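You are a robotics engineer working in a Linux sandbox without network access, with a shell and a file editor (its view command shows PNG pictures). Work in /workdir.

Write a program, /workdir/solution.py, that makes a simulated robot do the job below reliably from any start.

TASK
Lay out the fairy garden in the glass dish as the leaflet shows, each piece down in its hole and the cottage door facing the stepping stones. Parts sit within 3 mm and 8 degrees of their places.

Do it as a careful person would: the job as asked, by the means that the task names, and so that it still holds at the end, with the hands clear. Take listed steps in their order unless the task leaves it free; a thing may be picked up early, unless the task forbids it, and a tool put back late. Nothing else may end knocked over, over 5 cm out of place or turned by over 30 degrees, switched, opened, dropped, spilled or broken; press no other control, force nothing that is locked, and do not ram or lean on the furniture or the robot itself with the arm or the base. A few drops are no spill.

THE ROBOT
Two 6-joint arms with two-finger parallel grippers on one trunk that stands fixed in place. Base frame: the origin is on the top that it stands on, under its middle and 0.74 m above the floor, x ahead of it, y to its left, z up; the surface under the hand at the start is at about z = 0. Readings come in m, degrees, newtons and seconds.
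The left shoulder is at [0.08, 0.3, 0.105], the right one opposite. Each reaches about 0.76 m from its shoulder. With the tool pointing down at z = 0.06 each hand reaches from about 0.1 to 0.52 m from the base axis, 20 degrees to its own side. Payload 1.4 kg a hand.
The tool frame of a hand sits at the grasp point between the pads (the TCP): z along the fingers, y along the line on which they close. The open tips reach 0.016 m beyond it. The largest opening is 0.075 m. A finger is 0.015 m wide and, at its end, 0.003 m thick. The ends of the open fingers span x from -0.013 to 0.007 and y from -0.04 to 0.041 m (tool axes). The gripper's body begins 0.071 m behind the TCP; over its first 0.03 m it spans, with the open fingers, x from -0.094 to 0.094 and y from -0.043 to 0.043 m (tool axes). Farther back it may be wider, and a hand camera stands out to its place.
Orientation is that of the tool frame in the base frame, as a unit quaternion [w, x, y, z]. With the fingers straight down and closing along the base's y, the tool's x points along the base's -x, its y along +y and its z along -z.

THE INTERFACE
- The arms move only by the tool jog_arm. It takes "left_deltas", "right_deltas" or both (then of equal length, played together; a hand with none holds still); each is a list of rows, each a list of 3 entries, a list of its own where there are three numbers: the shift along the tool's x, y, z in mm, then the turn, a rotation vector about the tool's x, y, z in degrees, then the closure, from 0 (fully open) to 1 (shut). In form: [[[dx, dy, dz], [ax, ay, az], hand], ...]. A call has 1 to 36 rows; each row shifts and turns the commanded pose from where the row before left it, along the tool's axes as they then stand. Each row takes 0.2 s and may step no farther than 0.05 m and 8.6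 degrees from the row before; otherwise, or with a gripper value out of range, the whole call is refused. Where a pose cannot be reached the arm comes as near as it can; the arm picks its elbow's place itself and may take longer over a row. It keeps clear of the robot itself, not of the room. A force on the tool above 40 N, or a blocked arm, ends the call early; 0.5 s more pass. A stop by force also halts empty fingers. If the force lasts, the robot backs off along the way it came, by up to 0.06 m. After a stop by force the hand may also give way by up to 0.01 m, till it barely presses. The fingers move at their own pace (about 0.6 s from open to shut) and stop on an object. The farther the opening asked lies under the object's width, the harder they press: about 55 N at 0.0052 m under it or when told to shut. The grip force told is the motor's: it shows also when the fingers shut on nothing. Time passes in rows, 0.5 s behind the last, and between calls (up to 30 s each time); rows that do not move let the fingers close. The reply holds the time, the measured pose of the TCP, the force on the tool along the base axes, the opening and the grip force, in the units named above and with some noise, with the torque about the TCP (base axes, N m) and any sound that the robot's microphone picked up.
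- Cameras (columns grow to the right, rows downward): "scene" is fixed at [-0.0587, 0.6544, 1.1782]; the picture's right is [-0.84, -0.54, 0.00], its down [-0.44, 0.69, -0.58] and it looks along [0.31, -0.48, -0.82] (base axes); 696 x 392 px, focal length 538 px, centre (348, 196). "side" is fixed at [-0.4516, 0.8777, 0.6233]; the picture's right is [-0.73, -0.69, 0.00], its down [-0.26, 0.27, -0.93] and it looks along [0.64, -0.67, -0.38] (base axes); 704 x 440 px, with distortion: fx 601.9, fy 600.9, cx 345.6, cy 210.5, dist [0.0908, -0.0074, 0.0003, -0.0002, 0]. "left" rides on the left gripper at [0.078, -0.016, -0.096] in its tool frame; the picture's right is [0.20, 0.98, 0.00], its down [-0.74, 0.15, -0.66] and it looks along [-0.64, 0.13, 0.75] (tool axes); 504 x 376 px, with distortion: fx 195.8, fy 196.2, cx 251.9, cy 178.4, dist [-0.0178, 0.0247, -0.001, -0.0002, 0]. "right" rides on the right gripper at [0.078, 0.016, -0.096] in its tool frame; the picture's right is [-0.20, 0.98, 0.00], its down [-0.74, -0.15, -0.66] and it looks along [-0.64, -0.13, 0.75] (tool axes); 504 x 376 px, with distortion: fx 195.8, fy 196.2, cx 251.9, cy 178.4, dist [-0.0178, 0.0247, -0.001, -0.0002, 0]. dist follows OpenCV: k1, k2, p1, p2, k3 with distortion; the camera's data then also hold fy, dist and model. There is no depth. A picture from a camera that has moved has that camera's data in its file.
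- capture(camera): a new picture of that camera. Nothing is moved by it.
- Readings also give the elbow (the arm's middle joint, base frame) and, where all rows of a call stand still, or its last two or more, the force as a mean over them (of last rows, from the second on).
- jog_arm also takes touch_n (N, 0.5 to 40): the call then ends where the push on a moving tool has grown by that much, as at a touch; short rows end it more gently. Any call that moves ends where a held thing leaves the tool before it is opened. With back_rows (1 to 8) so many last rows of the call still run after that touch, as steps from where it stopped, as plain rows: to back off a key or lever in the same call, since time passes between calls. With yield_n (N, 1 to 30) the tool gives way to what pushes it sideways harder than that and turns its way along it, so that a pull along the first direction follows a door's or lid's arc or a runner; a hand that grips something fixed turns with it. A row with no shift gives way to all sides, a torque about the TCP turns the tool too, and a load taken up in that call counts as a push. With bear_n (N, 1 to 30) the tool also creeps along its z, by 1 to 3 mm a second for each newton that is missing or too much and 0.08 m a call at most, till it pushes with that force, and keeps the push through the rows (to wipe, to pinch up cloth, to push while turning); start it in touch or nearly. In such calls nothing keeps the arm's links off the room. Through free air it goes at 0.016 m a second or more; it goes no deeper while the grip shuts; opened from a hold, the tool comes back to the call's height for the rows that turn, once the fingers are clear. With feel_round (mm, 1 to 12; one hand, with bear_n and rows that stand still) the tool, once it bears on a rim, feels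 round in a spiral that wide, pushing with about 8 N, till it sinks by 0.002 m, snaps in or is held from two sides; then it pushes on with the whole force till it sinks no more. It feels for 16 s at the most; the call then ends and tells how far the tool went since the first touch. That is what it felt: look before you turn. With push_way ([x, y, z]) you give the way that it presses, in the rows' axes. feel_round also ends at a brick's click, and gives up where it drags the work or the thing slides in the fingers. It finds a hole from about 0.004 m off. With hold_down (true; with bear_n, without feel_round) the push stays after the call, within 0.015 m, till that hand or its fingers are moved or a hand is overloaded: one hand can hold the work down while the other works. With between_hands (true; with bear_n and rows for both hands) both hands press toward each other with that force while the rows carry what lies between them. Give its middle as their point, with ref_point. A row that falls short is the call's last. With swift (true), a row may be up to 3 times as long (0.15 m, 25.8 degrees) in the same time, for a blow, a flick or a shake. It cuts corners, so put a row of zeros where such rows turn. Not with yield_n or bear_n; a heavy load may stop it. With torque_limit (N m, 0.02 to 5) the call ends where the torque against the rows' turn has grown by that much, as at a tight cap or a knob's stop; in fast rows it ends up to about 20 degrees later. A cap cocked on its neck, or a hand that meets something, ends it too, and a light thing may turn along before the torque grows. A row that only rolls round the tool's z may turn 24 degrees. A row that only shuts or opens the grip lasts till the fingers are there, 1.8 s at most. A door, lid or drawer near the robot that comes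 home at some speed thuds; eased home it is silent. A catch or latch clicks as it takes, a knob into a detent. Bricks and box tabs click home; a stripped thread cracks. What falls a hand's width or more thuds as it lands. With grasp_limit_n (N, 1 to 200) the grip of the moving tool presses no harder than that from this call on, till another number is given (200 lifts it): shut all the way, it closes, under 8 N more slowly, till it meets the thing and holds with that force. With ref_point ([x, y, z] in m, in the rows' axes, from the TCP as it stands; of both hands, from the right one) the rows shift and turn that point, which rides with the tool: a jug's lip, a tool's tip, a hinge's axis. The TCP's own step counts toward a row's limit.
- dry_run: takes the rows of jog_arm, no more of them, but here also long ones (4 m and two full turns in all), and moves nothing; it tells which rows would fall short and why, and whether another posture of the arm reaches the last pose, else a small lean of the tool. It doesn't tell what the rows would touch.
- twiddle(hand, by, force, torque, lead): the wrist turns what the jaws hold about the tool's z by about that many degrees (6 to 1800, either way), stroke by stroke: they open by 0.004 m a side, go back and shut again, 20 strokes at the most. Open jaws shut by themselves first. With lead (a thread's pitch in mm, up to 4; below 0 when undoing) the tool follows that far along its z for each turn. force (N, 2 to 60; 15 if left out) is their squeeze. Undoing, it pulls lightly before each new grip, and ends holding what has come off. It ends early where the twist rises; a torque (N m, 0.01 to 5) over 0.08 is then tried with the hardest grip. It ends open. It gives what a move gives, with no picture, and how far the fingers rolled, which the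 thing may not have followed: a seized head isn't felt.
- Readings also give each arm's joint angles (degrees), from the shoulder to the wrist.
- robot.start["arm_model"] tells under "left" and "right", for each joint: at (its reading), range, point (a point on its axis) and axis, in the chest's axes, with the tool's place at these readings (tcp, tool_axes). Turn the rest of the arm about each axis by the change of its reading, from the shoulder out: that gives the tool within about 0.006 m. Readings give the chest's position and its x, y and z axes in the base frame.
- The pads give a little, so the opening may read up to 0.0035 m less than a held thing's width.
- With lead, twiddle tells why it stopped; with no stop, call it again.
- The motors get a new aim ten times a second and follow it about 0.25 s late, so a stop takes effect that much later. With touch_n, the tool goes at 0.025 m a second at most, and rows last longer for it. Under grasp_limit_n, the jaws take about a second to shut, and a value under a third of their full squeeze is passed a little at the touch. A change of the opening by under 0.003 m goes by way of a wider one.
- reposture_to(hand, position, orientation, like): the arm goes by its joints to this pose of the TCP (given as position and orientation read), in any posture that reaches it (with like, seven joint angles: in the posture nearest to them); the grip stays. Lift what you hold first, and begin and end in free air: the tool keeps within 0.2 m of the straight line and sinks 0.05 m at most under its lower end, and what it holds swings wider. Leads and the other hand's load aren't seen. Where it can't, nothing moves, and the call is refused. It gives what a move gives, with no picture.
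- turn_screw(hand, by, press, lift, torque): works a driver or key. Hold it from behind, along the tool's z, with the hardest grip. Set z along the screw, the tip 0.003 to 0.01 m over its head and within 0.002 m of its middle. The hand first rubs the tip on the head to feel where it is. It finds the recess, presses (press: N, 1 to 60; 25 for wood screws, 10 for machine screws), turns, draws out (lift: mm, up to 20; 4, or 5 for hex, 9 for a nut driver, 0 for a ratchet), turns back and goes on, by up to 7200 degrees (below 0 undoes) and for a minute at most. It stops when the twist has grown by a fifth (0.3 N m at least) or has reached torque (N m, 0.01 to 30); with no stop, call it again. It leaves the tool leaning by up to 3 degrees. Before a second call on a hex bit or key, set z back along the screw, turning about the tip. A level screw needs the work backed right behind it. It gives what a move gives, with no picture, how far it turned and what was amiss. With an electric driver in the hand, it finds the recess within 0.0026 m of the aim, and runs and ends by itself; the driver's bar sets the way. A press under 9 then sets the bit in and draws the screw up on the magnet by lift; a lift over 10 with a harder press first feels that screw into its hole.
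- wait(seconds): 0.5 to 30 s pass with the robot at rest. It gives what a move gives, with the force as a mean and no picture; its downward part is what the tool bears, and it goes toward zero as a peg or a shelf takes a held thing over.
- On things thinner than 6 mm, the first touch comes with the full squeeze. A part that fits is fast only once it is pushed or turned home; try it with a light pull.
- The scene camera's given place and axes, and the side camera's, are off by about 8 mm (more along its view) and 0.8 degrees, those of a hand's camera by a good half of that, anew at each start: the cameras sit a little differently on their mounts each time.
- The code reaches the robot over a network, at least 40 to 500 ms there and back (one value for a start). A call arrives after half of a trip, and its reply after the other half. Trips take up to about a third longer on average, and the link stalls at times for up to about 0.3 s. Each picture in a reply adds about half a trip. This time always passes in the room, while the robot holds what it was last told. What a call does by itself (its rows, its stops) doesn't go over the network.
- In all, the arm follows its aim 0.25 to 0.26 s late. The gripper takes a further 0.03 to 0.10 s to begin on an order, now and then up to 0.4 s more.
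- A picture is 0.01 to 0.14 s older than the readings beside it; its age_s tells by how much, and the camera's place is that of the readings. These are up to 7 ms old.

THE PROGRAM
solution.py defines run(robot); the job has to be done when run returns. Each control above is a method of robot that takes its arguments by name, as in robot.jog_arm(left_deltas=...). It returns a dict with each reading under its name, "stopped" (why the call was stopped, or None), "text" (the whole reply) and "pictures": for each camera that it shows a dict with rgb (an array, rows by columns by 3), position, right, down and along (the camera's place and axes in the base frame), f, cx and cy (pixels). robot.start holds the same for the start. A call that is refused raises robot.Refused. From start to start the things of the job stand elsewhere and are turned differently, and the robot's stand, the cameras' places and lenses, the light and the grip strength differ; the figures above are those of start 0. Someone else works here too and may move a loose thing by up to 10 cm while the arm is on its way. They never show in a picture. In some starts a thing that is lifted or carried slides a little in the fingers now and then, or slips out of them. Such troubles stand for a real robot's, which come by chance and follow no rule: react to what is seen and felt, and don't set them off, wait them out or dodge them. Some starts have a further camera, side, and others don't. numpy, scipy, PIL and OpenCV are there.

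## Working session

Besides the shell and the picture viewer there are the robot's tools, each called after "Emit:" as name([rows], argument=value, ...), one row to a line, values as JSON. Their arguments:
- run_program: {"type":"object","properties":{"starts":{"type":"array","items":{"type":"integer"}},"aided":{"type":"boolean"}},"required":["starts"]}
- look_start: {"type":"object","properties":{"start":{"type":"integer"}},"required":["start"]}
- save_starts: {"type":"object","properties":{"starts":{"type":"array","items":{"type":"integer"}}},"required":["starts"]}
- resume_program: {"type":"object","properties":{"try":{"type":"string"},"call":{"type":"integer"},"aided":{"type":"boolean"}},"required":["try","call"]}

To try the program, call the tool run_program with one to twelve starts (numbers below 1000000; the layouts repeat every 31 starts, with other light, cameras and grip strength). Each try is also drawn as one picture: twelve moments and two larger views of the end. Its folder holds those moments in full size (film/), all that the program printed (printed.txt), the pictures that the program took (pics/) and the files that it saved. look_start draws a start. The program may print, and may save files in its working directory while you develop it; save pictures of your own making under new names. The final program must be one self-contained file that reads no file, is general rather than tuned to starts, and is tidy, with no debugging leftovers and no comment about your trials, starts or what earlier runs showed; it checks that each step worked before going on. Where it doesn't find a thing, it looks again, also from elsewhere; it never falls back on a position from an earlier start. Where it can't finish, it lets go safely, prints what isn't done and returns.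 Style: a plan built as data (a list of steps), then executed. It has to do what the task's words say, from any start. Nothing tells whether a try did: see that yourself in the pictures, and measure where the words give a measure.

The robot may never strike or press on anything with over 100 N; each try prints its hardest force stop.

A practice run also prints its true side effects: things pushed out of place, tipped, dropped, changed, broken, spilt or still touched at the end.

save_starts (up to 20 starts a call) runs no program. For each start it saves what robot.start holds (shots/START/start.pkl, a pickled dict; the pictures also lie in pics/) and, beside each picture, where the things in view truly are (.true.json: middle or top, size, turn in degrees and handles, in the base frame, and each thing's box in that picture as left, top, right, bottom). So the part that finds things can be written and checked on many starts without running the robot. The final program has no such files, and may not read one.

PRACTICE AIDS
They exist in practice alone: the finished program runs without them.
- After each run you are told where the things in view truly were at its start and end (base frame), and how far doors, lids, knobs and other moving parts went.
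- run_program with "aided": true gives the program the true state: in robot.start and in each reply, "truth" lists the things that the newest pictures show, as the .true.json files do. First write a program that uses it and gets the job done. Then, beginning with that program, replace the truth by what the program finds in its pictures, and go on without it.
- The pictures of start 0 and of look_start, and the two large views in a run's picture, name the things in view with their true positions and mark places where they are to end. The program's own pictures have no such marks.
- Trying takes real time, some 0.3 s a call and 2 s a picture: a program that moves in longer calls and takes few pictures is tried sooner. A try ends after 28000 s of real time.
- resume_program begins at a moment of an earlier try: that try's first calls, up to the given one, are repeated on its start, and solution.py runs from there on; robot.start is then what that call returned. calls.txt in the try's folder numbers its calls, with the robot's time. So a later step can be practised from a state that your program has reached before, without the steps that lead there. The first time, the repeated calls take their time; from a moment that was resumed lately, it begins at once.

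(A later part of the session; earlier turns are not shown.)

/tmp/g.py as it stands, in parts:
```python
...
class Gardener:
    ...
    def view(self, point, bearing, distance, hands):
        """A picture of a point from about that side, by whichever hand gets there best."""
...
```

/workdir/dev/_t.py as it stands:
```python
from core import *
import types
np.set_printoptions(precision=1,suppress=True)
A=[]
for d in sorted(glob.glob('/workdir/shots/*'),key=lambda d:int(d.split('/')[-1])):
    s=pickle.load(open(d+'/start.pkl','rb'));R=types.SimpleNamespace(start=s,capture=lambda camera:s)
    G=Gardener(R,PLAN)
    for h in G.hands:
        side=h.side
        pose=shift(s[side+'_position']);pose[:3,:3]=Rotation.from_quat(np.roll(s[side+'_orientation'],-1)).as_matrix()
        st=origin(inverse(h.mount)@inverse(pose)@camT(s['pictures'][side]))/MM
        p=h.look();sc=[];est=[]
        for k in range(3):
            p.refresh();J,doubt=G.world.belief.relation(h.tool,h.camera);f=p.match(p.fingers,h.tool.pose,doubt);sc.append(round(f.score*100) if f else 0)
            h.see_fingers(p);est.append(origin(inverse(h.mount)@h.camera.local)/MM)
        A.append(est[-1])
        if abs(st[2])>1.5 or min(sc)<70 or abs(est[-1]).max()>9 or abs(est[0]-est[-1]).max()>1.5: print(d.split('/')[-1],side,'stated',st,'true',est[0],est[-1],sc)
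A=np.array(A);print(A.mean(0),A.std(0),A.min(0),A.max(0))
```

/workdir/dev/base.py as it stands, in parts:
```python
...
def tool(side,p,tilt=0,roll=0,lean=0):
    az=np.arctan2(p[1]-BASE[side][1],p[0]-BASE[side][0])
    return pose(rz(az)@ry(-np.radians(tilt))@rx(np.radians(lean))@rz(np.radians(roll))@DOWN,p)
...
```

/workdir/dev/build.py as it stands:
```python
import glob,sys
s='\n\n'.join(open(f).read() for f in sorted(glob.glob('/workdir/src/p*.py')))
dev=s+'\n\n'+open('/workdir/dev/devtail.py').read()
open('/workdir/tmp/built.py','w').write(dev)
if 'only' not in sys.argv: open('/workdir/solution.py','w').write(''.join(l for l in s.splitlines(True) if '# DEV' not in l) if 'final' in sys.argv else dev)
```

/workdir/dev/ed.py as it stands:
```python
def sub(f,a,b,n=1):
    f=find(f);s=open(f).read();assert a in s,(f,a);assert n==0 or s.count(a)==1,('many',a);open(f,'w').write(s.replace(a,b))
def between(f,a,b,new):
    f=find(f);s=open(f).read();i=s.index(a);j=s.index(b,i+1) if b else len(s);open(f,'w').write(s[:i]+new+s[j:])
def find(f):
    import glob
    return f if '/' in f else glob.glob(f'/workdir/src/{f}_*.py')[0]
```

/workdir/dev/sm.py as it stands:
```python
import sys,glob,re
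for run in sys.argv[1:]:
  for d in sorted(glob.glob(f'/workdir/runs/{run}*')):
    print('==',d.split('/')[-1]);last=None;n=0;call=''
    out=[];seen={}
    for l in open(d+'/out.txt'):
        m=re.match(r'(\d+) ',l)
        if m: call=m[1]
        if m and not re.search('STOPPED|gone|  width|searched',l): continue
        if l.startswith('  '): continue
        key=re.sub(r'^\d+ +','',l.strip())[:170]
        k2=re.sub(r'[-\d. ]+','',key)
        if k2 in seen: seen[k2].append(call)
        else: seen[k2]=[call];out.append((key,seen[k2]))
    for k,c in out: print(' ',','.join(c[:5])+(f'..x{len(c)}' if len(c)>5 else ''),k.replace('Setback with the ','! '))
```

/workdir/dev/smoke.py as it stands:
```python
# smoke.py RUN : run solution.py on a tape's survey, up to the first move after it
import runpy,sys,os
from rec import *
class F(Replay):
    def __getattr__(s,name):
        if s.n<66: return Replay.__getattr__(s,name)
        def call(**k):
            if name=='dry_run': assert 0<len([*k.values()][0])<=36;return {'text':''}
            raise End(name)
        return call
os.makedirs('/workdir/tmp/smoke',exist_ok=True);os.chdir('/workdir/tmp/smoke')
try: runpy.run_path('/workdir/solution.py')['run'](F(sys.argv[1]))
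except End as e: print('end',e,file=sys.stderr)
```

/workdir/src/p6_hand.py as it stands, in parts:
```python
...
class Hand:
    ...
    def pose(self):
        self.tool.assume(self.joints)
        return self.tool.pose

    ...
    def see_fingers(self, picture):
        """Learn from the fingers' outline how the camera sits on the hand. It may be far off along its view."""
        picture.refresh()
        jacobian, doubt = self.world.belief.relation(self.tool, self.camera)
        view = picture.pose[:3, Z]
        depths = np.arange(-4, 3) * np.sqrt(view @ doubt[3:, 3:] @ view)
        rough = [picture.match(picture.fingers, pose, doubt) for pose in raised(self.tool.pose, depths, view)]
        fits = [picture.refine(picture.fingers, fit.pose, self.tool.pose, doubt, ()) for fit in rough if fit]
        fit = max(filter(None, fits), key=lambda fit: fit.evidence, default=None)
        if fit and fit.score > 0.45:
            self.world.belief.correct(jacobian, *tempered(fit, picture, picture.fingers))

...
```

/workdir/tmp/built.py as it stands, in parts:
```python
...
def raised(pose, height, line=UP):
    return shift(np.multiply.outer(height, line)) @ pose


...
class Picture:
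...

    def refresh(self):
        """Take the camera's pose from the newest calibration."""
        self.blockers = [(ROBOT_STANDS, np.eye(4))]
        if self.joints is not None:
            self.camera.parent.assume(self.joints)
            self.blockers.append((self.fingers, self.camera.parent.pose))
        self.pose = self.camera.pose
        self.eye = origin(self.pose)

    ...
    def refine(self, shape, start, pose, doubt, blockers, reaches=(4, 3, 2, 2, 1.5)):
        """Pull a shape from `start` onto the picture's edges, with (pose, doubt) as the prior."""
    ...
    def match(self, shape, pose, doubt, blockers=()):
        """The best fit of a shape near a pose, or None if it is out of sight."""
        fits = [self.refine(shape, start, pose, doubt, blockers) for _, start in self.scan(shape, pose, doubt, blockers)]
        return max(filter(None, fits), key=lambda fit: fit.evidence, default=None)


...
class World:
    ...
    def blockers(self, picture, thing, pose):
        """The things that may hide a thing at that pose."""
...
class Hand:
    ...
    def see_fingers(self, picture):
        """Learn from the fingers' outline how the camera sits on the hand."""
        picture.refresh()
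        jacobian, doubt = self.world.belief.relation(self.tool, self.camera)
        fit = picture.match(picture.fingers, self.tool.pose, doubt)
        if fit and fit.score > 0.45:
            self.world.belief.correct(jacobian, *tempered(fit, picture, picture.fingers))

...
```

```bash
cd /workdir/dev; grep -n "def fingers_shape" -B12 -A22 ../src/p2_*.py; cat > _e.py <<'E'
from ed import *
sub('p6','''        """Learn from the fingers' outline how the camera sits on the hand. It may be far off along its view."""
        picture.refresh()
''','''        """Learn from the fingers' outline how the camera sits on the hand."""
        picture.refresh(fingers_hide=False)
''')
sub('p6','''        view = picture.pose[:3, Z]
        depths = np.arange(-4, 3) * np.sqrt(view @ doubt[3:, 3:] @ view)
        rough = [picture.match(picture.fingers, pose, doubt) for pose in raised(self.tool.pose, depths, view)]
        fits = [picture.refine(picture.fingers, fit.pose, self.tool.pose, doubt, ()) for fit in rough if fit]
        fit = max(filter(None, fits), key=lambda fit: fit.evidence, default=None)
''','''        fit = picture.match(picture.fingers, self.tool.pose, doubt)
''')
sub('p3','''    def refresh(self):
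''','''    def refresh(self, fingers_hide=True):
''')
sub('p3','''            self.blockers.append((self.fingers, self.camera.parent.pose))
''','''            self.blockers += [(self.fingers, self.camera.parent.pose)] if fingers_hide else []
''')
E
python _e.py; sed -i 's/p.refresh();/p.refresh(False);/' _t.py; time python _t.py
```

```text
142-        self.corners = corners[ConvexHull(corners).vertices]
143-        self.centre = (corners.min(0) + corners.max(0)) / 2
144-        self.radius = length(corners - self.centre).max()
145-        self.rough = rough + (self.radius / 0.16) ** 6
146-
147-
148-# Cross sections of a finger: z, front x, back x, and inner and outer y from the pad.
149-FINGER = np.array([(16, 5.5, -7.5, -0.2, 2.7), (-10.5, 5.4, -31.1, 1.2, 7.5),
150-                   (-42, 5.5, -59.1, 2.8, 20.5), (-66, 5.5, -80, 4, 25)])
151-
152-
153-@lru_cache
154:def fingers_shape(opening):
155-    """The gripper as its own camera sees it."""
156-    parts = [Solid(box(45, 50, -120, -64, x=-40), trust=0)]
157-    for side in (1, -1):
158-        cuts = np.array([[(x, side * (y + opening / 2), z) for x in (front, back) for y in (inner, outer)]
159-                         for z, front, back, inner, outer in FINGER])
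160-        parts += [Solid(np.vstack(pair), "dark", trust=0) for pair in itertools.pairwise(cuts)]
161-        parts.append(Stroke([cuts[2, 2], cuts[0, 2], cuts[0, 0], *cuts[:3, 1]], (1, 0, 0)))
162-    return Shape(*parts)
163-
164-
165-# The arms' bases and the mast's foot, which hide what stands behind them.
166-ROBOT_STANDS = Shape(*(Solid(turned((radius, 0), (radius, height)) + (x, y, 0), "dark")
167-                       for x, y, radius, height in ((60, 300, 35, 120), (60, -300, 35, 120), (0, 0, 48, 45), (0, 0, 38, 90))),
168-                     step=20)
1 left stated [ 0.2 -0.   0.3] true [-3.3 -1.1 -9.4] [-3.4 -1.1 -9.4] [82, 82, 82]
7 right stated [ 0.7 -0.6 -0.3] true [-1.1 -2.2 -9.5] [-1.4 -2.2 -9.6] [86, 86, 86]
13 left stated [ 0.5 -0.2 -0. ] true [-8.3  4.1  9.5] [-8.4  4.1  9.5] [81, 81, 81]
17 left stated [0.5 0.5 0.2] true [-0.3 -2.2 11.1] [-0.4 -2.3 11.1] [87, 88, 88]
17 right stated [ 0.3 -0.7  3.6] true [ 0.4  2.3 -9.5] [ 0.   2.4 -9.6] [91, 91, 91]
19 right stated [ 0.3 -0.6 -1.2] true [-0.4  0.1 11.1] [-0.6  0.2 11.2] [90, 90, 90]
28 left stated [ 0.9  0.2 -0.1] true [ 6.2  0.7 12. ] [ 6.1  0.6 12. ] [81, 80, 80]
35 left stated [ 0.3  0.1 -0.2] true [-1.2 -0.5 -9.1] [-1.6 -0.4 -9.2] [82, 82, 82]
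37 right stated [-0.8 -0.4  2.7] true [-4.5 -0.9 -9.4] [-4.7 -0.7 -9.4] [91, 91, 91]
300 left stated [-1.  -0.3 -0.5] true [0.9 1.4 9.7] [0.8 1.4 9.8] [86, 86, 86]
316 right stated [0.5 0.6 0.6] true [-11.5   2.   -7.9] [-11.5   2.1  -8. ] [93, 92, 93]
318 right stated [-0.4  0.4  0.3] true [-0.5 -0.8 11.4] [-0.5 -0.7 11.4] [84, 84, 84]
323 right stated [ 1.2 -0.3 -0.6] true [-1.1 -2.3 17.3] [-1.1 -2.2 17.3] [94, 94, 94]
324 right stated [ 1. -0. -0.] true [-0.8  4.  10. ] [-0.9  4.  10. ] [91, 91, 91]
327 right stated [ 0.4  0.9 -0. ] true [-0.9 -0.3 12.6] [-0.9 -0.3 12.6] [92, 92, 92]
329 right stated [0.9 0.6 0.3] true [ 3.7 -0.3  9.7] [ 3.3 -0.3  9.6] [89, 89, 90]
1029 left stated [ 0.1 -0.3 10.7] true [-3.  -4.6 -9.6] [-3.2 -4.6 -9.6] [75, 75, 75]
[-0.3 -0.4  1.2] [3.2 2.6 5.3] [-11.5  -6.6  -9.6] [ 6.1  5.2 17.3]
real	0m33.922s
user	0m33.206s
sys	0m0.952s
```

```bash
cd /workdir/dev; python build.py; timeout 500 python smoke.py 045_start247 2>&1 | tail -3; tail -1 ../tmp/smoke/out.txt
```

```text
end jog_arm
66 ROUTE pond left cost 1.4 tilt 5 width 44 pond [13.4 35.9 81.7 66.7 -0.9 -3.2]
```

Emit:
run_program(starts=[1029,1028,1033,316,323,327,332,336,338,329,324,322], aided=true)

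```text
start 1029: the program ran to its end; ended at 1007 s after 608 calls; force stops 0; side effects: none; picture: runs/050_start1029/film.png
truly, at the start (base frame, m): planting dish middle [0.305, 0.1, 0.028], turned -90.0 degrees; stepping stone middle [0.365, 0.288, 0.008], turned -4.0 degrees; stepping stone middle [0.431, 0.374, 0.008], turned 52.0 degrees; toy pond middle [0.269, 0.371, 0.008], turned 161.0 degrees; moss plug middle [0.174, 0.385, 0.018], turned -38.0 degrees; toy cottage middle [0.155, 0.061, 0.021], turned 16.0 degrees; button fern middle [0.513, 0.413, 0.041], turned 31.0 degrees; button fern middle [0.316, 0.48, 0.041], turned -142.0 degrees; red toadstool middle [0.271, -0.297, 0.023], turned 5.0 degrees; red toadstool middle [0.111, -0.177, 0.023], turned 41.0 degrees; yellow toadstool middle [0.32, -0.381, 0.023], turned -164.0 degrees; picket fence middle [0.401, -0.249, 0.03], turned 1.0 degrees; picket fence middle [0.401, -0.284, 0.03], turned 1.0 degrees; cottage roof middle [0.213, -0.322, 0.021], turned -101.0 degrees; chimney pot middle [0.443, 0.005, 0.01], turned -143.0 degrees; glass tube middle [0.395, -0.397, 0.066], turned -90.0 degrees
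truly, at the end (base frame, m): planting dish middle [0.305, 0.1, 0.028], turned -90.0 degrees; stepping stone middle [0.305, 0.097, 0.052], turned -110.0 degrees; stepping stone middle [0.264, 0.103, 0.052], turned 133.0 degrees; toy pond middle [0.281, 0.022, 0.052], turned 105.0 degrees; moss plug middle [0.278, 0.195, 0.058], turned -53.0 degrees; toy cottage middle [0.355, 0.1, 0.063], turned -91.0 degrees; button fern middle [0.358, 0.004, 0.075], turned -32.0 degrees; button fern middle [0.357, 0.194, 0.075], turned 171.0 degrees; red toadstool middle [0.269, 0.146, 0.059], turned 2.0 degrees; red toadstool middle [0.318, 0.148, 0.059], turned 102.0 degrees; yellow toadstool middle [0.323, 0.052, 0.059], turned 31.0 degrees; picket fence middle [0.23, 0.162, 0.059], turned 90.0 degrees; picket fence middle [0.231, 0.042, 0.059], turned 90.0 degrees; cottage roof middle [0.355, 0.099, 0.097], turned 89.0 degrees; chimney pot middle [0.354, 0.1, 0.116], turned 180.0 degrees; oak upright middle [0.265, -0.485, 0.064], turned -90.0 degrees

start 1028: the program ran to its end; ended at 813 s after 651 calls; force stops 0; side effects: none; picture: runs/050_start1028/film.png
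truly, at the start (base frame, m): planting dish middle [0.255, 0.1, 0.028], turned -90.0 degrees; stepping stone middle [0.148, 0.336, 0.008], turned -147.0 degrees; stepping stone middle [0.255, 0.44, 0.008], turned -58.0 degrees; toy pond middle [0.406, 0.207, 0.008], turned 178.0 degrees; moss plug middle [0.156, 0.453, 0.018], turned 169.0 degrees; toy cottage middle [0.115, 0.158, 0.021], turned 71.0 degrees; button fern middle [0.396, 0.112, 0.041], turned -63.0 degrees; button fern middle [0.347, 0.406, 0.041], turned -38.0 degrees; red toadstool middle [0.172, -0.124, 0.023], turned -51.0 degrees; red toadstool middle [0.186, -0.227, 0.023], turned 180.0 degrees; yellow toadstool middle [0.408, 0.04, 0.023], turned 110.0 degrees; picket fence middle [0.282, -0.227, 0.03], turned -30.0 degrees; picket fence middle [0.264, -0.257, 0.03], turned -30.0 degrees; cottage roof middle [0.033, -0.12, 0.021], turned -130.0 degrees; chimney pot middle [0.108, -0.37, 0.01], turned 49.0 degrees; glass tube middle [0.345, -0.397, 0.066], turned -90.0 degrees
truly, at the end (base frame, m): planting dish middle [0.255, 0.1, 0.028], turned -90.0 degrees; stepping stone middle [0.255, 0.096, 0.052], turned 164.0 degrees; stepping stone middle [0.215, 0.104, 0.052], turned -151.0 degrees; toy pond middle [0.231, 0.021, 0.052], turned -158.0 degrees; moss plug middle [0.228, 0.196, 0.058], turned -174.0 degrees; toy cottage middle [0.305, 0.1, 0.063], turned -90.0 degrees; button fern middle [0.308, 0.004, 0.075], turned 38.0 degrees; button fern middle [0.308, 0.194, 0.075], turned -58.0 degrees; red toadstool middle [0.269, 0.147, 0.059], turned -155.0 degrees; red toadstool middle [0.219, 0.146, 0.059], turned -80.0 degrees; yellow toadstool middle [0.273, 0.052, 0.059], turned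 101.0 degrees; picket fence middle [0.181, 0.162, 0.059], turned 90.0 degrees; picket fence middle [0.18, 0.042, 0.059], turned -90.0 degrees; cottage roof middle [0.305, 0.1, 0.097], turned -90.0 degrees; chimney pot middle [0.305, 0.1, 0.116], turned -46.0 degrees; glass tube middle [0.345, -0.397, 0.066], turned -90.0 degrees

start 1033: the program ran to its end; ended at 845 s after 599 calls; force stops 0; side effects: none; picture: runs/050_start1033/film.png
truly, at the start (base frame, m): planting dish middle [0.307, 0.005, 0.028], turned -174.0 degrees; stepping stone middle [0.377, 0.148, 0.008], turned 111.0 degrees; stepping stone middle [0.15, 0.199, 0.008], turned -123.0 degrees; toy pond middle [0.216, 0.203, 0.008], turned 138.0 degrees; moss plug middle [0.39, 0.204, 0.018], turned 160.0 degrees; toy cottage middle [0.54, -0.423, 0.021], turned -11.0 degrees; button fern middle [0.264, 0.342, 0.041], turned 180.0 degrees; button fern middle [0.344, 0.276, 0.041], turned -161.0 degrees; red toadstool middle [0.195, -0.132, 0.023], turned -97.0 degrees; red toadstool middle [0.214, -0.349, 0.023], turned -68.0 degrees; yellow toadstool middle [0.193, -0.424, 0.023], turned -45.0 degrees; picket fence middle [0.315, -0.284, 0.03], turned -28.0 degrees; picket fence middle [0.299, -0.315, 0.03], turned -28.0 degrees; cottage roof middle [0.114, -0.136, 0.021], turned 112.0 degrees; chimney pot middle [0.222, -0.173, 0.01], turned 146.0 degrees; ornament holder middle [0.339, -0.24, 0.01], turned -118.0 degrees
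truly, at the end (base frame, m): planting dish middle [0.307, 0.005, 0.028], turned -174.0 degrees; stepping stone middle [0.302, 0.004, 0.052], turned -24.0 degrees; stepping stone middle [0.305, 0.044, 0.052], turned 157.0 degrees; toy pond middle [0.227, 0.02, 0.052], turned 109.0 degrees; moss plug middle [0.399, 0.04, 0.058], turned 157.0 degrees; toy cottage middle [0.312, -0.045, 0.063], turned -174.0 degrees; button fern middle [0.406, -0.037, 0.075], turned 126.0 degrees; button fern middle [0.218, -0.059, 0.075], turned 64.0 degrees; red toadstool middle [0.348, 0.045, 0.059], turned -37.0 degrees; red toadstool middle [0.355, -0.005, 0.059], turned 31.0 degrees; yellow toadstool middle [0.261, -0.019, 0.059], turned -142.0 degrees; picket fence middle [0.36, 0.086, 0.059], turned 6.0 degrees; picket fence middle [0.241, 0.073, 0.059], turned -173.0 degrees; cottage roof middle [0.312, -0.045, 0.097], turned -174.0 degrees; chimney pot middle [0.312, -0.045, 0.116], turned -124.0 degrees; glass tube middle [0.395, -0.497, 0.066], turned -90.0 degrees

start 316: the program ran to its end; ended at 811 s after 561 calls; force stops 0; side effects: none; picture: runs/050_start316/film.png
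truly, at the start (base frame, m): planting dish middle [0.305, 0.1, 0.028], turned -90.0 degrees; stepping stone middle [0.365, 0.288, 0.008], turned -4.0 degrees; stepping stone middle [0.431, 0.374, 0.008], turned 52.0 degrees; toy pond middle [0.269, 0.371, 0.008], turned 161.0 degrees; moss plug middle [0.174, 0.385, 0.018], turned -38.0 degrees; toy cottage middle [0.155, 0.061, 0.021], turned 16.0 degrees; button fern middle [0.513, 0.413, 0.041], turned 31.0 degrees; button fern middle [0.316, 0.48, 0.041], turned -142.0 degrees; red toadstool middle [0.271, -0.297, 0.023], turned 5.0 degrees; red toadstool middle [0.111, -0.177, 0.023], turned 41.0 degrees; yellow toadstool middle [0.32, -0.381, 0.023], turned -164.0 degrees; picket fence middle [0.401, -0.249, 0.03], turned 1.0 degrees; picket fence middle [0.401, -0.284, 0.03], turned 1.0 degrees; cottage roof middle [0.213, -0.322, 0.021], turned -101.0 degrees; chimney pot middle [0.443, 0.005, 0.01], turned -143.0 degrees; glass tube middle [0.395, -0.397, 0.066], turned -90.0 degrees
truly, at the end (base frame, m): planting dish middle [0.305, 0.1, 0.028], turned -90.0 degrees; stepping stone middle [0.305, 0.096, 0.052], turned -98.0 degrees; stepping stone middle [0.265, 0.102, 0.052], turned 126.0 degrees; toy pond middle [0.28, 0.022, 0.052], turned 103.0 degrees; moss plug middle [0.279, 0.195, 0.058], turned -46.0 degrees; toy cottage middle [0.355, 0.1, 0.063], turned -90.0 degrees; button fern middle [0.356, 0.005, 0.075], turned -32.0 degrees; button fern middle [0.357, 0.194, 0.075], turned 178.0 degrees; red toadstool middle [0.269, 0.146, 0.059], turned 175.0 degrees; red toadstool middle [0.319, 0.147, 0.059], turned 105.0 degrees; yellow toadstool middle [0.323, 0.053, 0.059], turned 17.0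 degrees; picket fence middle [0.231, 0.161, 0.059], turned 90.0 degrees; picket fence middle [0.23, 0.042, 0.059], turned 90.0 degrees; cottage roof middle [0.355, 0.101, 0.097], turned 89.0 degrees; chimney pot middle [0.356, 0.101, 0.116], turned 163.0 degrees; oak upright middle [0.265, -0.485, 0.064], turned -90.0 degrees

start 323: the program ran to its end; ended at 981 s after 700 calls; force stops 0; side effects: none; picture: runs/050_start323/film.png
truly, at the start (base frame, m): planting dish middle [0.255, 0.1, 0.028], turned -90.0 degrees; stepping stone middle [0.116, 0.147, 0.008], turned -59.0 degrees; stepping stone middle [0.489, 0.476, 0.008], turned -59.0 degrees; toy pond middle [0.277, 0.403, 0.008], turned -15.0 degrees; moss plug middle [0.395, 0.044, 0.018], turned 171.0 degrees; toy cottage middle [0.236, -0.318, 0.021], turned 46.0 degrees; button fern middle [0.363, 0.398, 0.041], turned -100.0 degrees; button fern middle [0.185, 0.334, 0.041], turned 104.0 degrees; red toadstool middle [0.152, -0.112, 0.023], turned 88.0 degrees; red toadstool middle [0.394, -0.013, 0.023], turned 60.0 degrees; yellow toadstool middle [0.435, -0.303, 0.023], turned -48.0 degrees; picket fence middle [0.334, -0.22, 0.03], turned 5.0 degrees; picket fence middle [0.338, -0.255, 0.03], turned 5.0 degrees; cottage roof middle [0.089, -0.141, 0.021], turned 37.0 degrees; chimney pot middle [-0.013, 0.07, 0.01], turned -28.0 degrees; glass tube middle [0.345, -0.397, 0.066], turned -90.0 degrees
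truly, at the end (base frame, m): planting dish middle [0.255, 0.1, 0.028], turned -90.0 degrees; stepping stone middle [0.255, 0.096, 0.052], turned 34.0 degrees; stepping stone middle [0.215, 0.102, 0.052], turned -81.0 degrees; toy pond middle [0.23, 0.022, 0.052], turned 115.0 degrees; moss plug middle [0.229, 0.195, 0.058], turned -33.0 degrees; toy cottage middle [0.306, 0.099, 0.063], turned -90.0 degrees; button fern middle [0.306, 0.195, 0.075], turned -174.0 degrees; button fern middle [0.307, 0.004, 0.075], turned -3.0 degrees; red toadstool middle [0.219, 0.146, 0.059], turned 166.0 degrees; red toadstool middle [0.269, 0.147, 0.059], turned 66.0 degrees; yellow toadstool middle [0.273, 0.052, 0.059], turned 98.0 degrees; picket fence middle [0.181, 0.162, 0.059], turned 90.0 degrees; picket fence middle [0.18, 0.042, 0.059], turned 90.0 degrees; cottage roof middle [0.306, 0.099, 0.097], turned 90.0 degrees; chimney pot middle [0.305, 0.099, 0.116], turned -75.0 degrees; glass tube middle [0.345, -0.397, 0.066], turned -90.0 degrees

start 327: the program ran to its end; ended at 1120 s after 671 calls; force stops 0; side effects: none; picture: runs/050_start327/film.png
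truly, at the start (base frame, m): planting dish middle [0.314, 0.129, 0.028], turned -94.0 degrees; stepping stone middle [0.422, 0.434, 0.008], turned -11.0 degrees; stepping stone middle [0.279, 0.41, 0.008], turned 151.0 degrees; toy pond middle [0.072, 0.169, 0.008], turned -13.0 degrees; moss plug middle [0.347, 0.349, 0.018], turned -67.0 degrees; toy cottage middle [0.109, 0.081, 0.021], turned -121.0 degrees; button fern middle [0.463, 0.5, 0.041], turned 140.0 degrees; button fern middle [0.201, 0.444, 0.041], turned -124.0 degrees; red toadstool middle [0.445, 0.194, 0.023], turned 91.0 degrees; red toadstool middle [0.3, -0.272, 0.023], turned 96.0 degrees; yellow toadstool middle [0.309, -0.327, 0.023], turned 82.0 degrees; picket fence middle [0.384, -0.206, 0.03], turned -7.0 degrees; picket fence middle [0.38, -0.241, 0.03], turned -7.0 degrees; cottage roof middle [0.294, -0.114, 0.021], turned 13.0 degrees; chimney pot middle [0.21, -0.38, 0.01], turned 178.0 degrees; glass tube middle [0.395, -0.397, 0.066], turned -90.0 degrees
truly, at the end (base frame, m): planting dish middle [0.314, 0.129, 0.028], turned -94.0 degrees; stepping stone middle [0.275, 0.135, 0.052], turned 30.0 degrees; stepping stone middle [0.315, 0.125, 0.052], turned 91.0 degrees; toy pond middle [0.284, 0.052, 0.052], turned -81.0 degrees; moss plug middle [0.294, 0.226, 0.058], turned -20.0 degrees; toy cottage middle [0.365, 0.126, 0.063], turned -94.0 degrees; button fern middle [0.373, 0.221, 0.075], turned 116.0 degrees; button fern middle [0.36, 0.031, 0.075], turned 78.0 degrees; red toadstool middle [0.282, 0.178, 0.059], turned 43.0 degrees; red toadstool middle [0.332, 0.176, 0.059], turned -16.0 degrees; yellow toadstool middle [0.329, 0.08, 0.059], turned 172.0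 degrees; picket fence middle [0.243, 0.196, 0.059], turned 86.0 degrees; picket fence middle [0.236, 0.076, 0.059], turned 86.0 degrees; cottage roof middle [0.365, 0.125, 0.097], turned 86.0 degrees; chimney pot middle [0.365, 0.125, 0.116], turned -119.0 degrees; oak upright middle [0.265, -0.485, 0.064], turned -90.0 degrees

start 332: the program ran to its end; ended at 2138 s after 1171 calls; force stops 0; side effects: none; picture: runs/050_start332/film.png
truly, at the start (base frame, m): planting dish middle [0.333, 0.209, 0.028], turned -94.0 degrees; stepping stone middle [0.501, 0.393, 0.008], turned -157.0 degrees; stepping stone middle [0.179, 0.245, 0.008], turned 75.0 degrees; toy pond middle [0.425, 0.438, 0.008], turned -169.0 degrees; moss plug middle [0.317, 0.444, 0.018], turned 70.0 degrees; toy cottage middle [0.557, -0.147, 0.021], turned 162.0 degrees; button fern middle [0.374, 0.598, 0.041], turned -69.0 degrees; button fern middle [0.149, 0.407, 0.041], turned 78.0 degrees; red toadstool middle [0.198, -0.088, 0.023], turned 81.0 degrees; red toadstool middle [0.235, -0.16, 0.023], turned 35.0 degrees; yellow toadstool middle [0.261, 0.007, 0.023], turned -5.0 degrees; picket fence middle [0.334, -0.193, 0.03], turned 2.0 degrees; picket fence middle [0.335, -0.228, 0.03], turned 2.0 degrees; cottage roof middle [0.11, -0.09, 0.021], turned -65.0 degrees; chimney pot middle [0.24, -0.053, 0.01], turned 14.0 degrees; glass tube middle [0.395, -0.297, 0.066], turned -90.0 degrees
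truly, at the end (base frame, m): planting dish middle [0.333, 0.209, 0.028], turned -94.0 degrees; stepping stone middle [0.294, 0.214, 0.052], turned 113.0 degrees; stepping stone middle [0.333, 0.204, 0.052], turned 166.0 degrees; toy pond middle [0.303, 0.133, 0.052], turned 137.0 degrees; moss plug middle [0.314, 0.306, 0.058], turned 65.0 degrees; toy cottage middle [0.383, 0.205, 0.063], turned -94.0 degrees; button fern middle [0.391, 0.299, 0.075], turned 159.0 degrees; button fern middle [0.379, 0.109, 0.075], turned 85.0 degrees; red toadstool middle [0.3, 0.257, 0.059], turned 87.0 degrees; red toadstool middle [0.35, 0.255, 0.059], turned 28.0 degrees; yellow toadstool middle [0.348, 0.159, 0.059], turned 20.0 degrees; picket fence middle [0.262, 0.275, 0.059], turned 86.0 degrees; picket fence middle [0.255, 0.155, 0.059], turned 86.0 degrees; cottage roof middle [0.383, 0.205, 0.097], turned -94.0 degrees; chimney pot middle [0.383, 0.205, 0.116], turned 57.0 degrees; oak upright middle [0.265, -0.385, 0.064], turned -90.0 degrees

start 336: the program ran to its end; ended at 856 s after 626 calls; force stops 0; side effects: none; picture: runs/050_start336/film.png
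truly, at the start (base frame, m): planting dish middle [0.287, 0.09, 0.028], turned 90.0 degrees; stepping stone middle [0.46, 0.342, 0.008], turned -101.0 degrees; stepping stone middle [0.323, 0.398, 0.008], turned -160.0 degrees; toy pond middle [0.232, 0.346, 0.008], turned 105.0 degrees; moss plug middle [0.434, 0.272, 0.018], turned -175.0 degrees; toy cottage middle [0.18, -0.348, 0.021], turned -21.0 degrees; button fern middle [0.304, 0.506, 0.041], turned -45.0 degrees; button fern middle [0.114, 0.474, 0.041], turned -145.0 degrees; red toadstool middle [0.432, 0.11, 0.023], turned 44.0 degrees; red toadstool middle [0.05, -0.086, 0.023], turned -79.0 degrees; picket fence middle [0.435, -0.222, 0.03], turned 6.0 degrees; picket fence middle [0.439, -0.257, 0.03], turned 6.0 degrees; cottage roof middle [0.562, -0.3, 0.021], turned -5.0 degrees; chimney pot middle [0.33, -0.178, 0.01], turned 66.0 degrees; glass tube middle [0.395, -0.397, 0.066], turned -90.0 degrees; glass tube middle [0.395, -0.441, 0.066], turned -90.0 degrees
truly, at the end (base frame, m): planting dish middle [0.287, 0.09, 0.028], turned 90.0 degrees; stepping stone middle [0.327, 0.087, 0.052], turned 172.0 degrees; stepping stone middle [0.287, 0.094, 0.052], turned 128.0 degrees; toy pond middle [0.312, 0.168, 0.052], turned 42.0 degrees; moss plug middle [0.314, -0.006, 0.058], turned -3.0 degrees; toy cottage middle [0.238, 0.09, 0.063], turned 90.0 degrees; button fern middle [0.235, 0.185, 0.075], turned -8.0 degrees; button fern middle [0.234, -0.005, 0.075], turned 77.0 degrees; red toadstool middle [0.323, 0.044, 0.059], turned 62.0 degrees; red toadstool middle [0.273, 0.042, 0.059], turned -25.0 degrees; yellow toadstool middle [0.27, 0.138, 0.059], turned -18.0 degrees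; picket fence middle [0.362, 0.148, 0.059], turned 90.0 degrees; picket fence middle [0.362, 0.028, 0.059], turned 90.0 degrees; cottage roof middle [0.238, 0.09, 0.097], turned 89.0 degrees; chimney pot middle [0.239, 0.09, 0.116], turned 88.0 degrees; oak upright middle [0.265, -0.485, 0.064], turned -90.0 degrees

start 338: the program ran to its end; ended at 830 s after 542 calls; force stops 0; side effects: none; picture: runs/050_start338/film.png
truly, at the start (base frame, m): planting dish middle [0.291, 0.084, 0.028], turned -89.0 degrees; stepping stone middle [0.338, 0.332, 0.008], turned 171.0 degrees; stepping stone middle [0.406, 0.282, 0.008], turned 50.0 degrees; toy pond middle [0.476, 0.501, 0.008], turned 71.0 degrees; moss plug middle [0.14, 0.15, 0.018], turned -73.0 degrees; toy cottage middle [0.447, 0.078, 0.021], turned 70.0 degrees; button fern middle [0.338, 0.274, 0.041], turned -75.0 degrees; button fern middle [0.445, 0.384, 0.041], turned 128.0 degrees; red toadstool middle [0.282, -0.358, 0.023], turned -159.0 degrees; red toadstool middle [0.291, -0.231, 0.023], turned -94.0 degrees; yellow toadstool middle [0.479, -0.221, 0.023], turned -66.0 degrees; picket fence middle [0.392, -0.224, 0.03], turned 3.0 degrees; picket fence middle [0.394, -0.258, 0.03], turned 3.0 degrees; cottage roof middle [0.173, -0.238, 0.021], turned 102.0 degrees; chimney pot middle [0.054, -0.094, 0.01], turned 0.0 degrees; glass tube middle [0.395, -0.397, 0.066], turned -90.0 degrees
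truly, at the end (base frame, m): planting dish middle [0.291, 0.084, 0.028], turned -89.0 degrees; stepping stone middle [0.251, 0.086, 0.052], turned 69.0 degrees; stepping stone middle [0.292, 0.079, 0.052], turned 15.0 degrees; toy pond middle [0.268, 0.005, 0.052], turned -121.0 degrees; moss plug middle [0.264, 0.179, 0.058], turned 139.0 degrees; toy cottage middle [0.341, 0.085, 0.063], turned -89.0 degrees; button fern middle [0.345, -0.011, 0.075], turned 136.0 degrees; button fern middle [0.341, 0.18, 0.075], turned 92.0 degrees; red toadstool middle [0.255, 0.129, 0.059], turned -26.0 degrees; red toadstool middle [0.305, 0.132, 0.059], turned 27.0 degrees; yellow toadstool middle [0.311, 0.037, 0.059], turned -57.0 degrees; picket fence middle [0.216, 0.145, 0.059], turned 91.0 degrees; picket fence middle [0.218, 0.024, 0.059], turned 91.0 degrees; cottage roof middle [0.342, 0.085, 0.097], turned -89.0 degrees; chimney pot middle [0.342, 0.085, 0.116], turned 97.0 degrees; oak upright middle [0.265, -0.485, 0.064], turned -90.0 degrees

start 329: the program ran to its end; ended at 761 s after 593 calls; force stops 0; side effects: none; picture: runs/050_start329/film.png
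truly, at the start (base frame, m): planting dish middle [0.317, 0.218, 0.028], turned -85.0 degrees; stepping stone middle [0.354, 0.413, 0.008], turned 176.0 degrees; stepping stone middle [0.121, 0.143, 0.008], turned 11.0 degrees; toy pond middle [0.355, 0.515, 0.008], turned 149.0 degrees; moss plug middle [0.166, 0.375, 0.018], turned 61.0 degrees; toy cottage middle [0.206, 0.031, 0.021], turned 138.0 degrees; button fern middle [0.505, 0.53, 0.041], turned -33.0 degrees; button fern middle [0.179, 0.543, 0.041], turned -42.0 degrees; red toadstool middle [0.548, -0.044, 0.023], turned -169.0 degrees; red toadstool middle [0.354, 0.037, 0.023], turned -148.0 degrees; yellow toadstool middle [0.225, -0.054, 0.023], turned -74.0 degrees; picket fence middle [0.421, -0.164, 0.03], turned 1.0 degrees; picket fence middle [0.422, -0.199, 0.03], turned 1.0 degrees; cottage roof middle [0.081, -0.072, 0.021], turned -51.0 degrees; chimney pot middle [0.14, 0.061, 0.01], turned 4.0 degrees; glass tube middle [0.395, -0.297, 0.066], turned -90.0 degrees
truly, at the end (base frame, m): planting dish middle [0.317, 0.218, 0.028], turned -85.0 degrees; stepping stone middle [0.276, 0.217, 0.052], turned 108.0 degrees; stepping stone middle [0.317, 0.214, 0.052], turned 33.0 degrees; toy pond middle [0.299, 0.139, 0.052], turned 73.0 degrees; moss plug middle [0.282, 0.311, 0.058], turned 68.0 degrees; toy cottage middle [0.367, 0.223, 0.063], turned -85.0 degrees; button fern middle [0.377, 0.128, 0.075], turned 69.0 degrees; button fern middle [0.359, 0.318, 0.075], turned -100.0 degrees; red toadstool middle [0.277, 0.261, 0.059], turned -178.0 degrees; red toadstool middle [0.326, 0.267, 0.059], turned 62.0 degrees; yellow toadstool middle [0.34, 0.173, 0.059], turned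 -82.0 degrees; picket fence middle [0.236, 0.273, 0.059], turned 95.0 degrees; picket fence middle [0.248, 0.153, 0.059], turned 95.0 degrees; cottage roof middle [0.366, 0.222, 0.097], turned -85.0 degrees; chimney pot middle [0.366, 0.222, 0.116], turned 58.0 degrees; oak upright middle [0.265, -0.385, 0.064], turned -90.0 degrees

start 324: the program ran to its end; ended at 875 s after 618 calls; force stops 0; side effects: none; picture: runs/050_start324/film.png
truly, at the start (base frame, m): planting dish middle [0.305, 0.2, 0.028], turned -90.0 degrees; stepping stone middle [0.501, 0.466, 0.008], turned 108.0 degrees; stepping stone middle [0.419, 0.495, 0.008], turned 13.0 degrees; toy pond middle [0.368, 0.427, 0.008], turned -25.0 degrees; moss plug middle [0.144, 0.206, 0.018], turned 103.0 degrees; toy cottage middle [0.451, 0.148, 0.021], turned -138.0 degrees; button fern middle [0.449, 0.313, 0.041], turned -97.0 degrees; button fern middle [0.233, 0.528, 0.041], turned -119.0 degrees; red toadstool middle [0.494, -0.163, 0.023], turned -62.0 degrees; red toadstool middle [0.206, -0.21, 0.023], turned -143.0 degrees; yellow toadstool middle [0.446, 0.07, 0.023], turned 96.0 degrees; picket fence middle [0.371, -0.107, 0.03], turned 0.0 degrees; picket fence middle [0.371, -0.142, 0.03], turned 0.0 degrees; cottage roof middle [0.157, 0.031, 0.021], turned -13.0 degrees; chimney pot middle [0.236, -0.047, 0.01], turned -116.0 degrees; glass tube middle [0.395, -0.297, 0.066], turned -90.0 degrees
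truly, at the end (base frame, m): planting dish middle [0.305, 0.2, 0.028], turned -90.0 degrees; stepping stone middle [0.305, 0.196, 0.052], turned 7.0 degrees; stepping stone middle [0.265, 0.202, 0.052], turned -76.0 degrees; toy pond middle [0.28, 0.122, 0.052], turned -92.0 degrees; moss plug middle [0.28, 0.296, 0.058], turned 174.0 degrees; toy cottage middle [0.355, 0.2, 0.063], turned -90.0 degrees; button fern middle [0.357, 0.104, 0.075], turned 149.0 degrees; button fern middle [0.357, 0.294, 0.075], turned -174.0 degrees; red toadstool middle [0.319, 0.247, 0.059], turned -89.0 degrees; red toadstool middle [0.269, 0.246, 0.059], turned 70.0 degrees; yellow toadstool middle [0.323, 0.151, 0.059], turned -96.0 degrees; picket fence middle [0.23, 0.261, 0.059], turned 90.0 degrees; picket fence middle [0.23, 0.142, 0.059], turned 90.0 degrees; cottage roof middle [0.356, 0.199, 0.097], turned 90.0 degrees; chimney pot middle [0.355, 0.199, 0.116], turned -91.0 degrees; oak upright middle [0.265, -0.385, 0.064], turned -90.0 degrees

start 322: the program ran to its end; ended at 875 s after 591 calls; force stops 0; side effects: none; picture: runs/050_start322/film.png
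truly, at the start (base frame, m): planting dish middle [0.305, -0.05, 0.028], turned -90.0 degrees; stepping stone middle [0.507, 0.281, 0.008], turned -112.0 degrees; stepping stone middle [0.443, 0.098, 0.008], turned 94.0 degrees; toy pond middle [0.158, 0.188, 0.008], turned 9.0 degrees; moss plug middle [0.136, 0.025, 0.018], turned -111.0 degrees; toy cottage middle [0.168, -0.224, 0.021], turned 2.0 degrees; button fern middle [0.453, -0.009, 0.041], turned -161.0 degrees; button fern middle [0.359, 0.214, 0.041], turned 4.0 degrees; red toadstool middle [0.52, -0.385, 0.023], turned 170.0 degrees; red toadstool middle [0.283, -0.221, 0.023], turned 50.0 degrees; yellow toadstool middle [0.259, -0.424, 0.023], turned 137.0 degrees; picket fence middle [0.376, -0.381, 0.03], turned -8.0 degrees; picket fence middle [0.371, -0.415, 0.03], turned -8.0 degrees; cottage roof middle [0.485, -0.309, 0.021], turned 49.0 degrees; chimney pot middle [0.304, -0.34, 0.01], turned 101.0 degrees; ornament holder middle [0.383, -0.331, 0.01], turned -98.0 degrees
truly, at the end (base frame, m): planting dish middle [0.305, -0.05, 0.028], turned -90.0 degrees; stepping stone middle [0.265, -0.048, 0.052], turned 163.0 degrees; stepping stone middle [0.305, -0.054, 0.052], turned -128.0 degrees; toy pond middle [0.279, -0.129, 0.052], turned 68.0 degrees; moss plug middle [0.279, 0.046, 0.058], turned -121.0 degrees; toy cottage middle [0.356, -0.05, 0.063], turned -90.0 degrees; button fern middle [0.358, -0.145, 0.075], turned 171.0 degrees; button fern middle [0.356, 0.045, 0.075], turned 28.0 degrees; red toadstool middle [0.269, -0.004, 0.059], turned -146.0 degrees; red toadstool middle [0.32, -0.002, 0.059], turned -94.0 degrees; yellow toadstool middle [0.324, -0.098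, 0.059], turned 52.0 degrees; picket fence middle [0.23, -0.108, 0.059], turned 90.0 degrees; picket fence middle [0.23, 0.013, 0.059], turned 90.0 degrees; cottage roof middle [0.356, -0.05, 0.097], turned 90.0 degrees; chimney pot middle [0.355, -0.05, 0.116], turned 170.0 degrees; glass tube middle [0.395, -0.547, 0.066], turned -90.0 degrees
```

```bash
cd /workdir/dev; python sm.py 050 | cut -c1-170; for r in 045 050; do echo $r; cat ../runs/${r}_*/out.txt | grep -oE "landed [0-9]+ " | sort | uniq -c | sort -k3n | tr '\n' ' '; echo; done
```

```text
== 050_start1028
  648 real 1468 cpu 116 MB 374
== 050_start1029
  360 Setback: the red toadstool is not where it was.
  360 Looking for the red toadstool.
  378 searched red toadstool True | err [-6.0  2.3  0.2] tilt 75/77 foot -0.012
  605 real 1567 cpu 99 MB 374
== 050_start1033
  208 STOPPED stopped in row 5 (right hand): the held thing left the tool; the commanded pose is now the measured one [] [-0.0 -0.5 -0.7  0.9 -0.4  0.1] 0.00 [ 180.0 -210
  209 Setback: the cottage slipped out of the fingers.
  209 Looking for the cottage.
  231 searched cottage True | err [-1.8  1.1  0.1] tilt 0/0 foot 0.0
  458 Setback: the fern stands otherwise than it seemed.
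  596 real 1433 cpu 103 MB 365
== 050_start316
  558 real 1384 cpu 93 MB 374
== 050_start322
  474 Setback: the fence is not where it was.
  474 Looking for the fence.
  498 searched fence True | err [ 7.1 -1.3 -0.4] tilt 0/0 foot 0.011
  588 real 1462 cpu 92 MB 374
== 050_start323
  697 real 1585 cpu 129 MB 388
== 050_start324
  615 real 1427 cpu 86 MB 373
== 050_start327
  195 Setback: the roof is not where it was.
  195 Looking for the roof.
  219 searched roof True | err [-1.6  1.0 -0.4] tilt 0/0 foot 0.0
  488 Setback: the fern is not where it was.
  488 Looking for the fern.
  506 searched fern True | err [-1.2 -0.6 -3.6] tilt 2/0 foot 0.034
  668 real 1663 cpu 108 MB 365
== 050_start329
  590 real 1343 cpu 89 MB 368
== 050_start332
  197,715 Setback: the cottage is not where it was.
  197,235,279,365,715..x8 Looking for the cottage.
  215,258,306,387,731..x7 searched cottage True | err [-6.6 -3.5 -0.1] tilt 90/90 foot 0.0
  232,275,361 Setback: the left hand does not reach its place.
  232,275,361,940,940 Setback: the cottage can't be set down the way it is held.
  311 Setback: the cottage stands otherwise than it seemed.
  731 Setback: no hand can take the cottage where it lies.
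  816 searched cottage False | err [-6.7 -3.1  0.0] tilt 180/180 foot 0.0
  816 Setback: the cottage is nowhere to be seen.
  1168 real 3150 cpu 554 MB 399
== 050_start336
  170 STOPPED stopped in row 5 (right hand): the held thing left the tool; the commanded pose is now the measured one [] [-0.4 -0.5 -0.3  0.2 -0.3 -0.4] 0.00 [ 179.6 -343
  171 Setback: the cottage slipped out of the fingers.
  171 Looking for the cottage.
  192 searched cottage True | err [2.4 4.7 0.0] tilt 0/0 foot 0.0
  623 real 1437 cpu 104 MB 374
== 050_start338
  539 real 1401 cpu 86 MB 371
045
    177 landed 0       15 landed 1        5 landed 2        1 landed 3  
050
    194 landed 0        3 landed 1  
```

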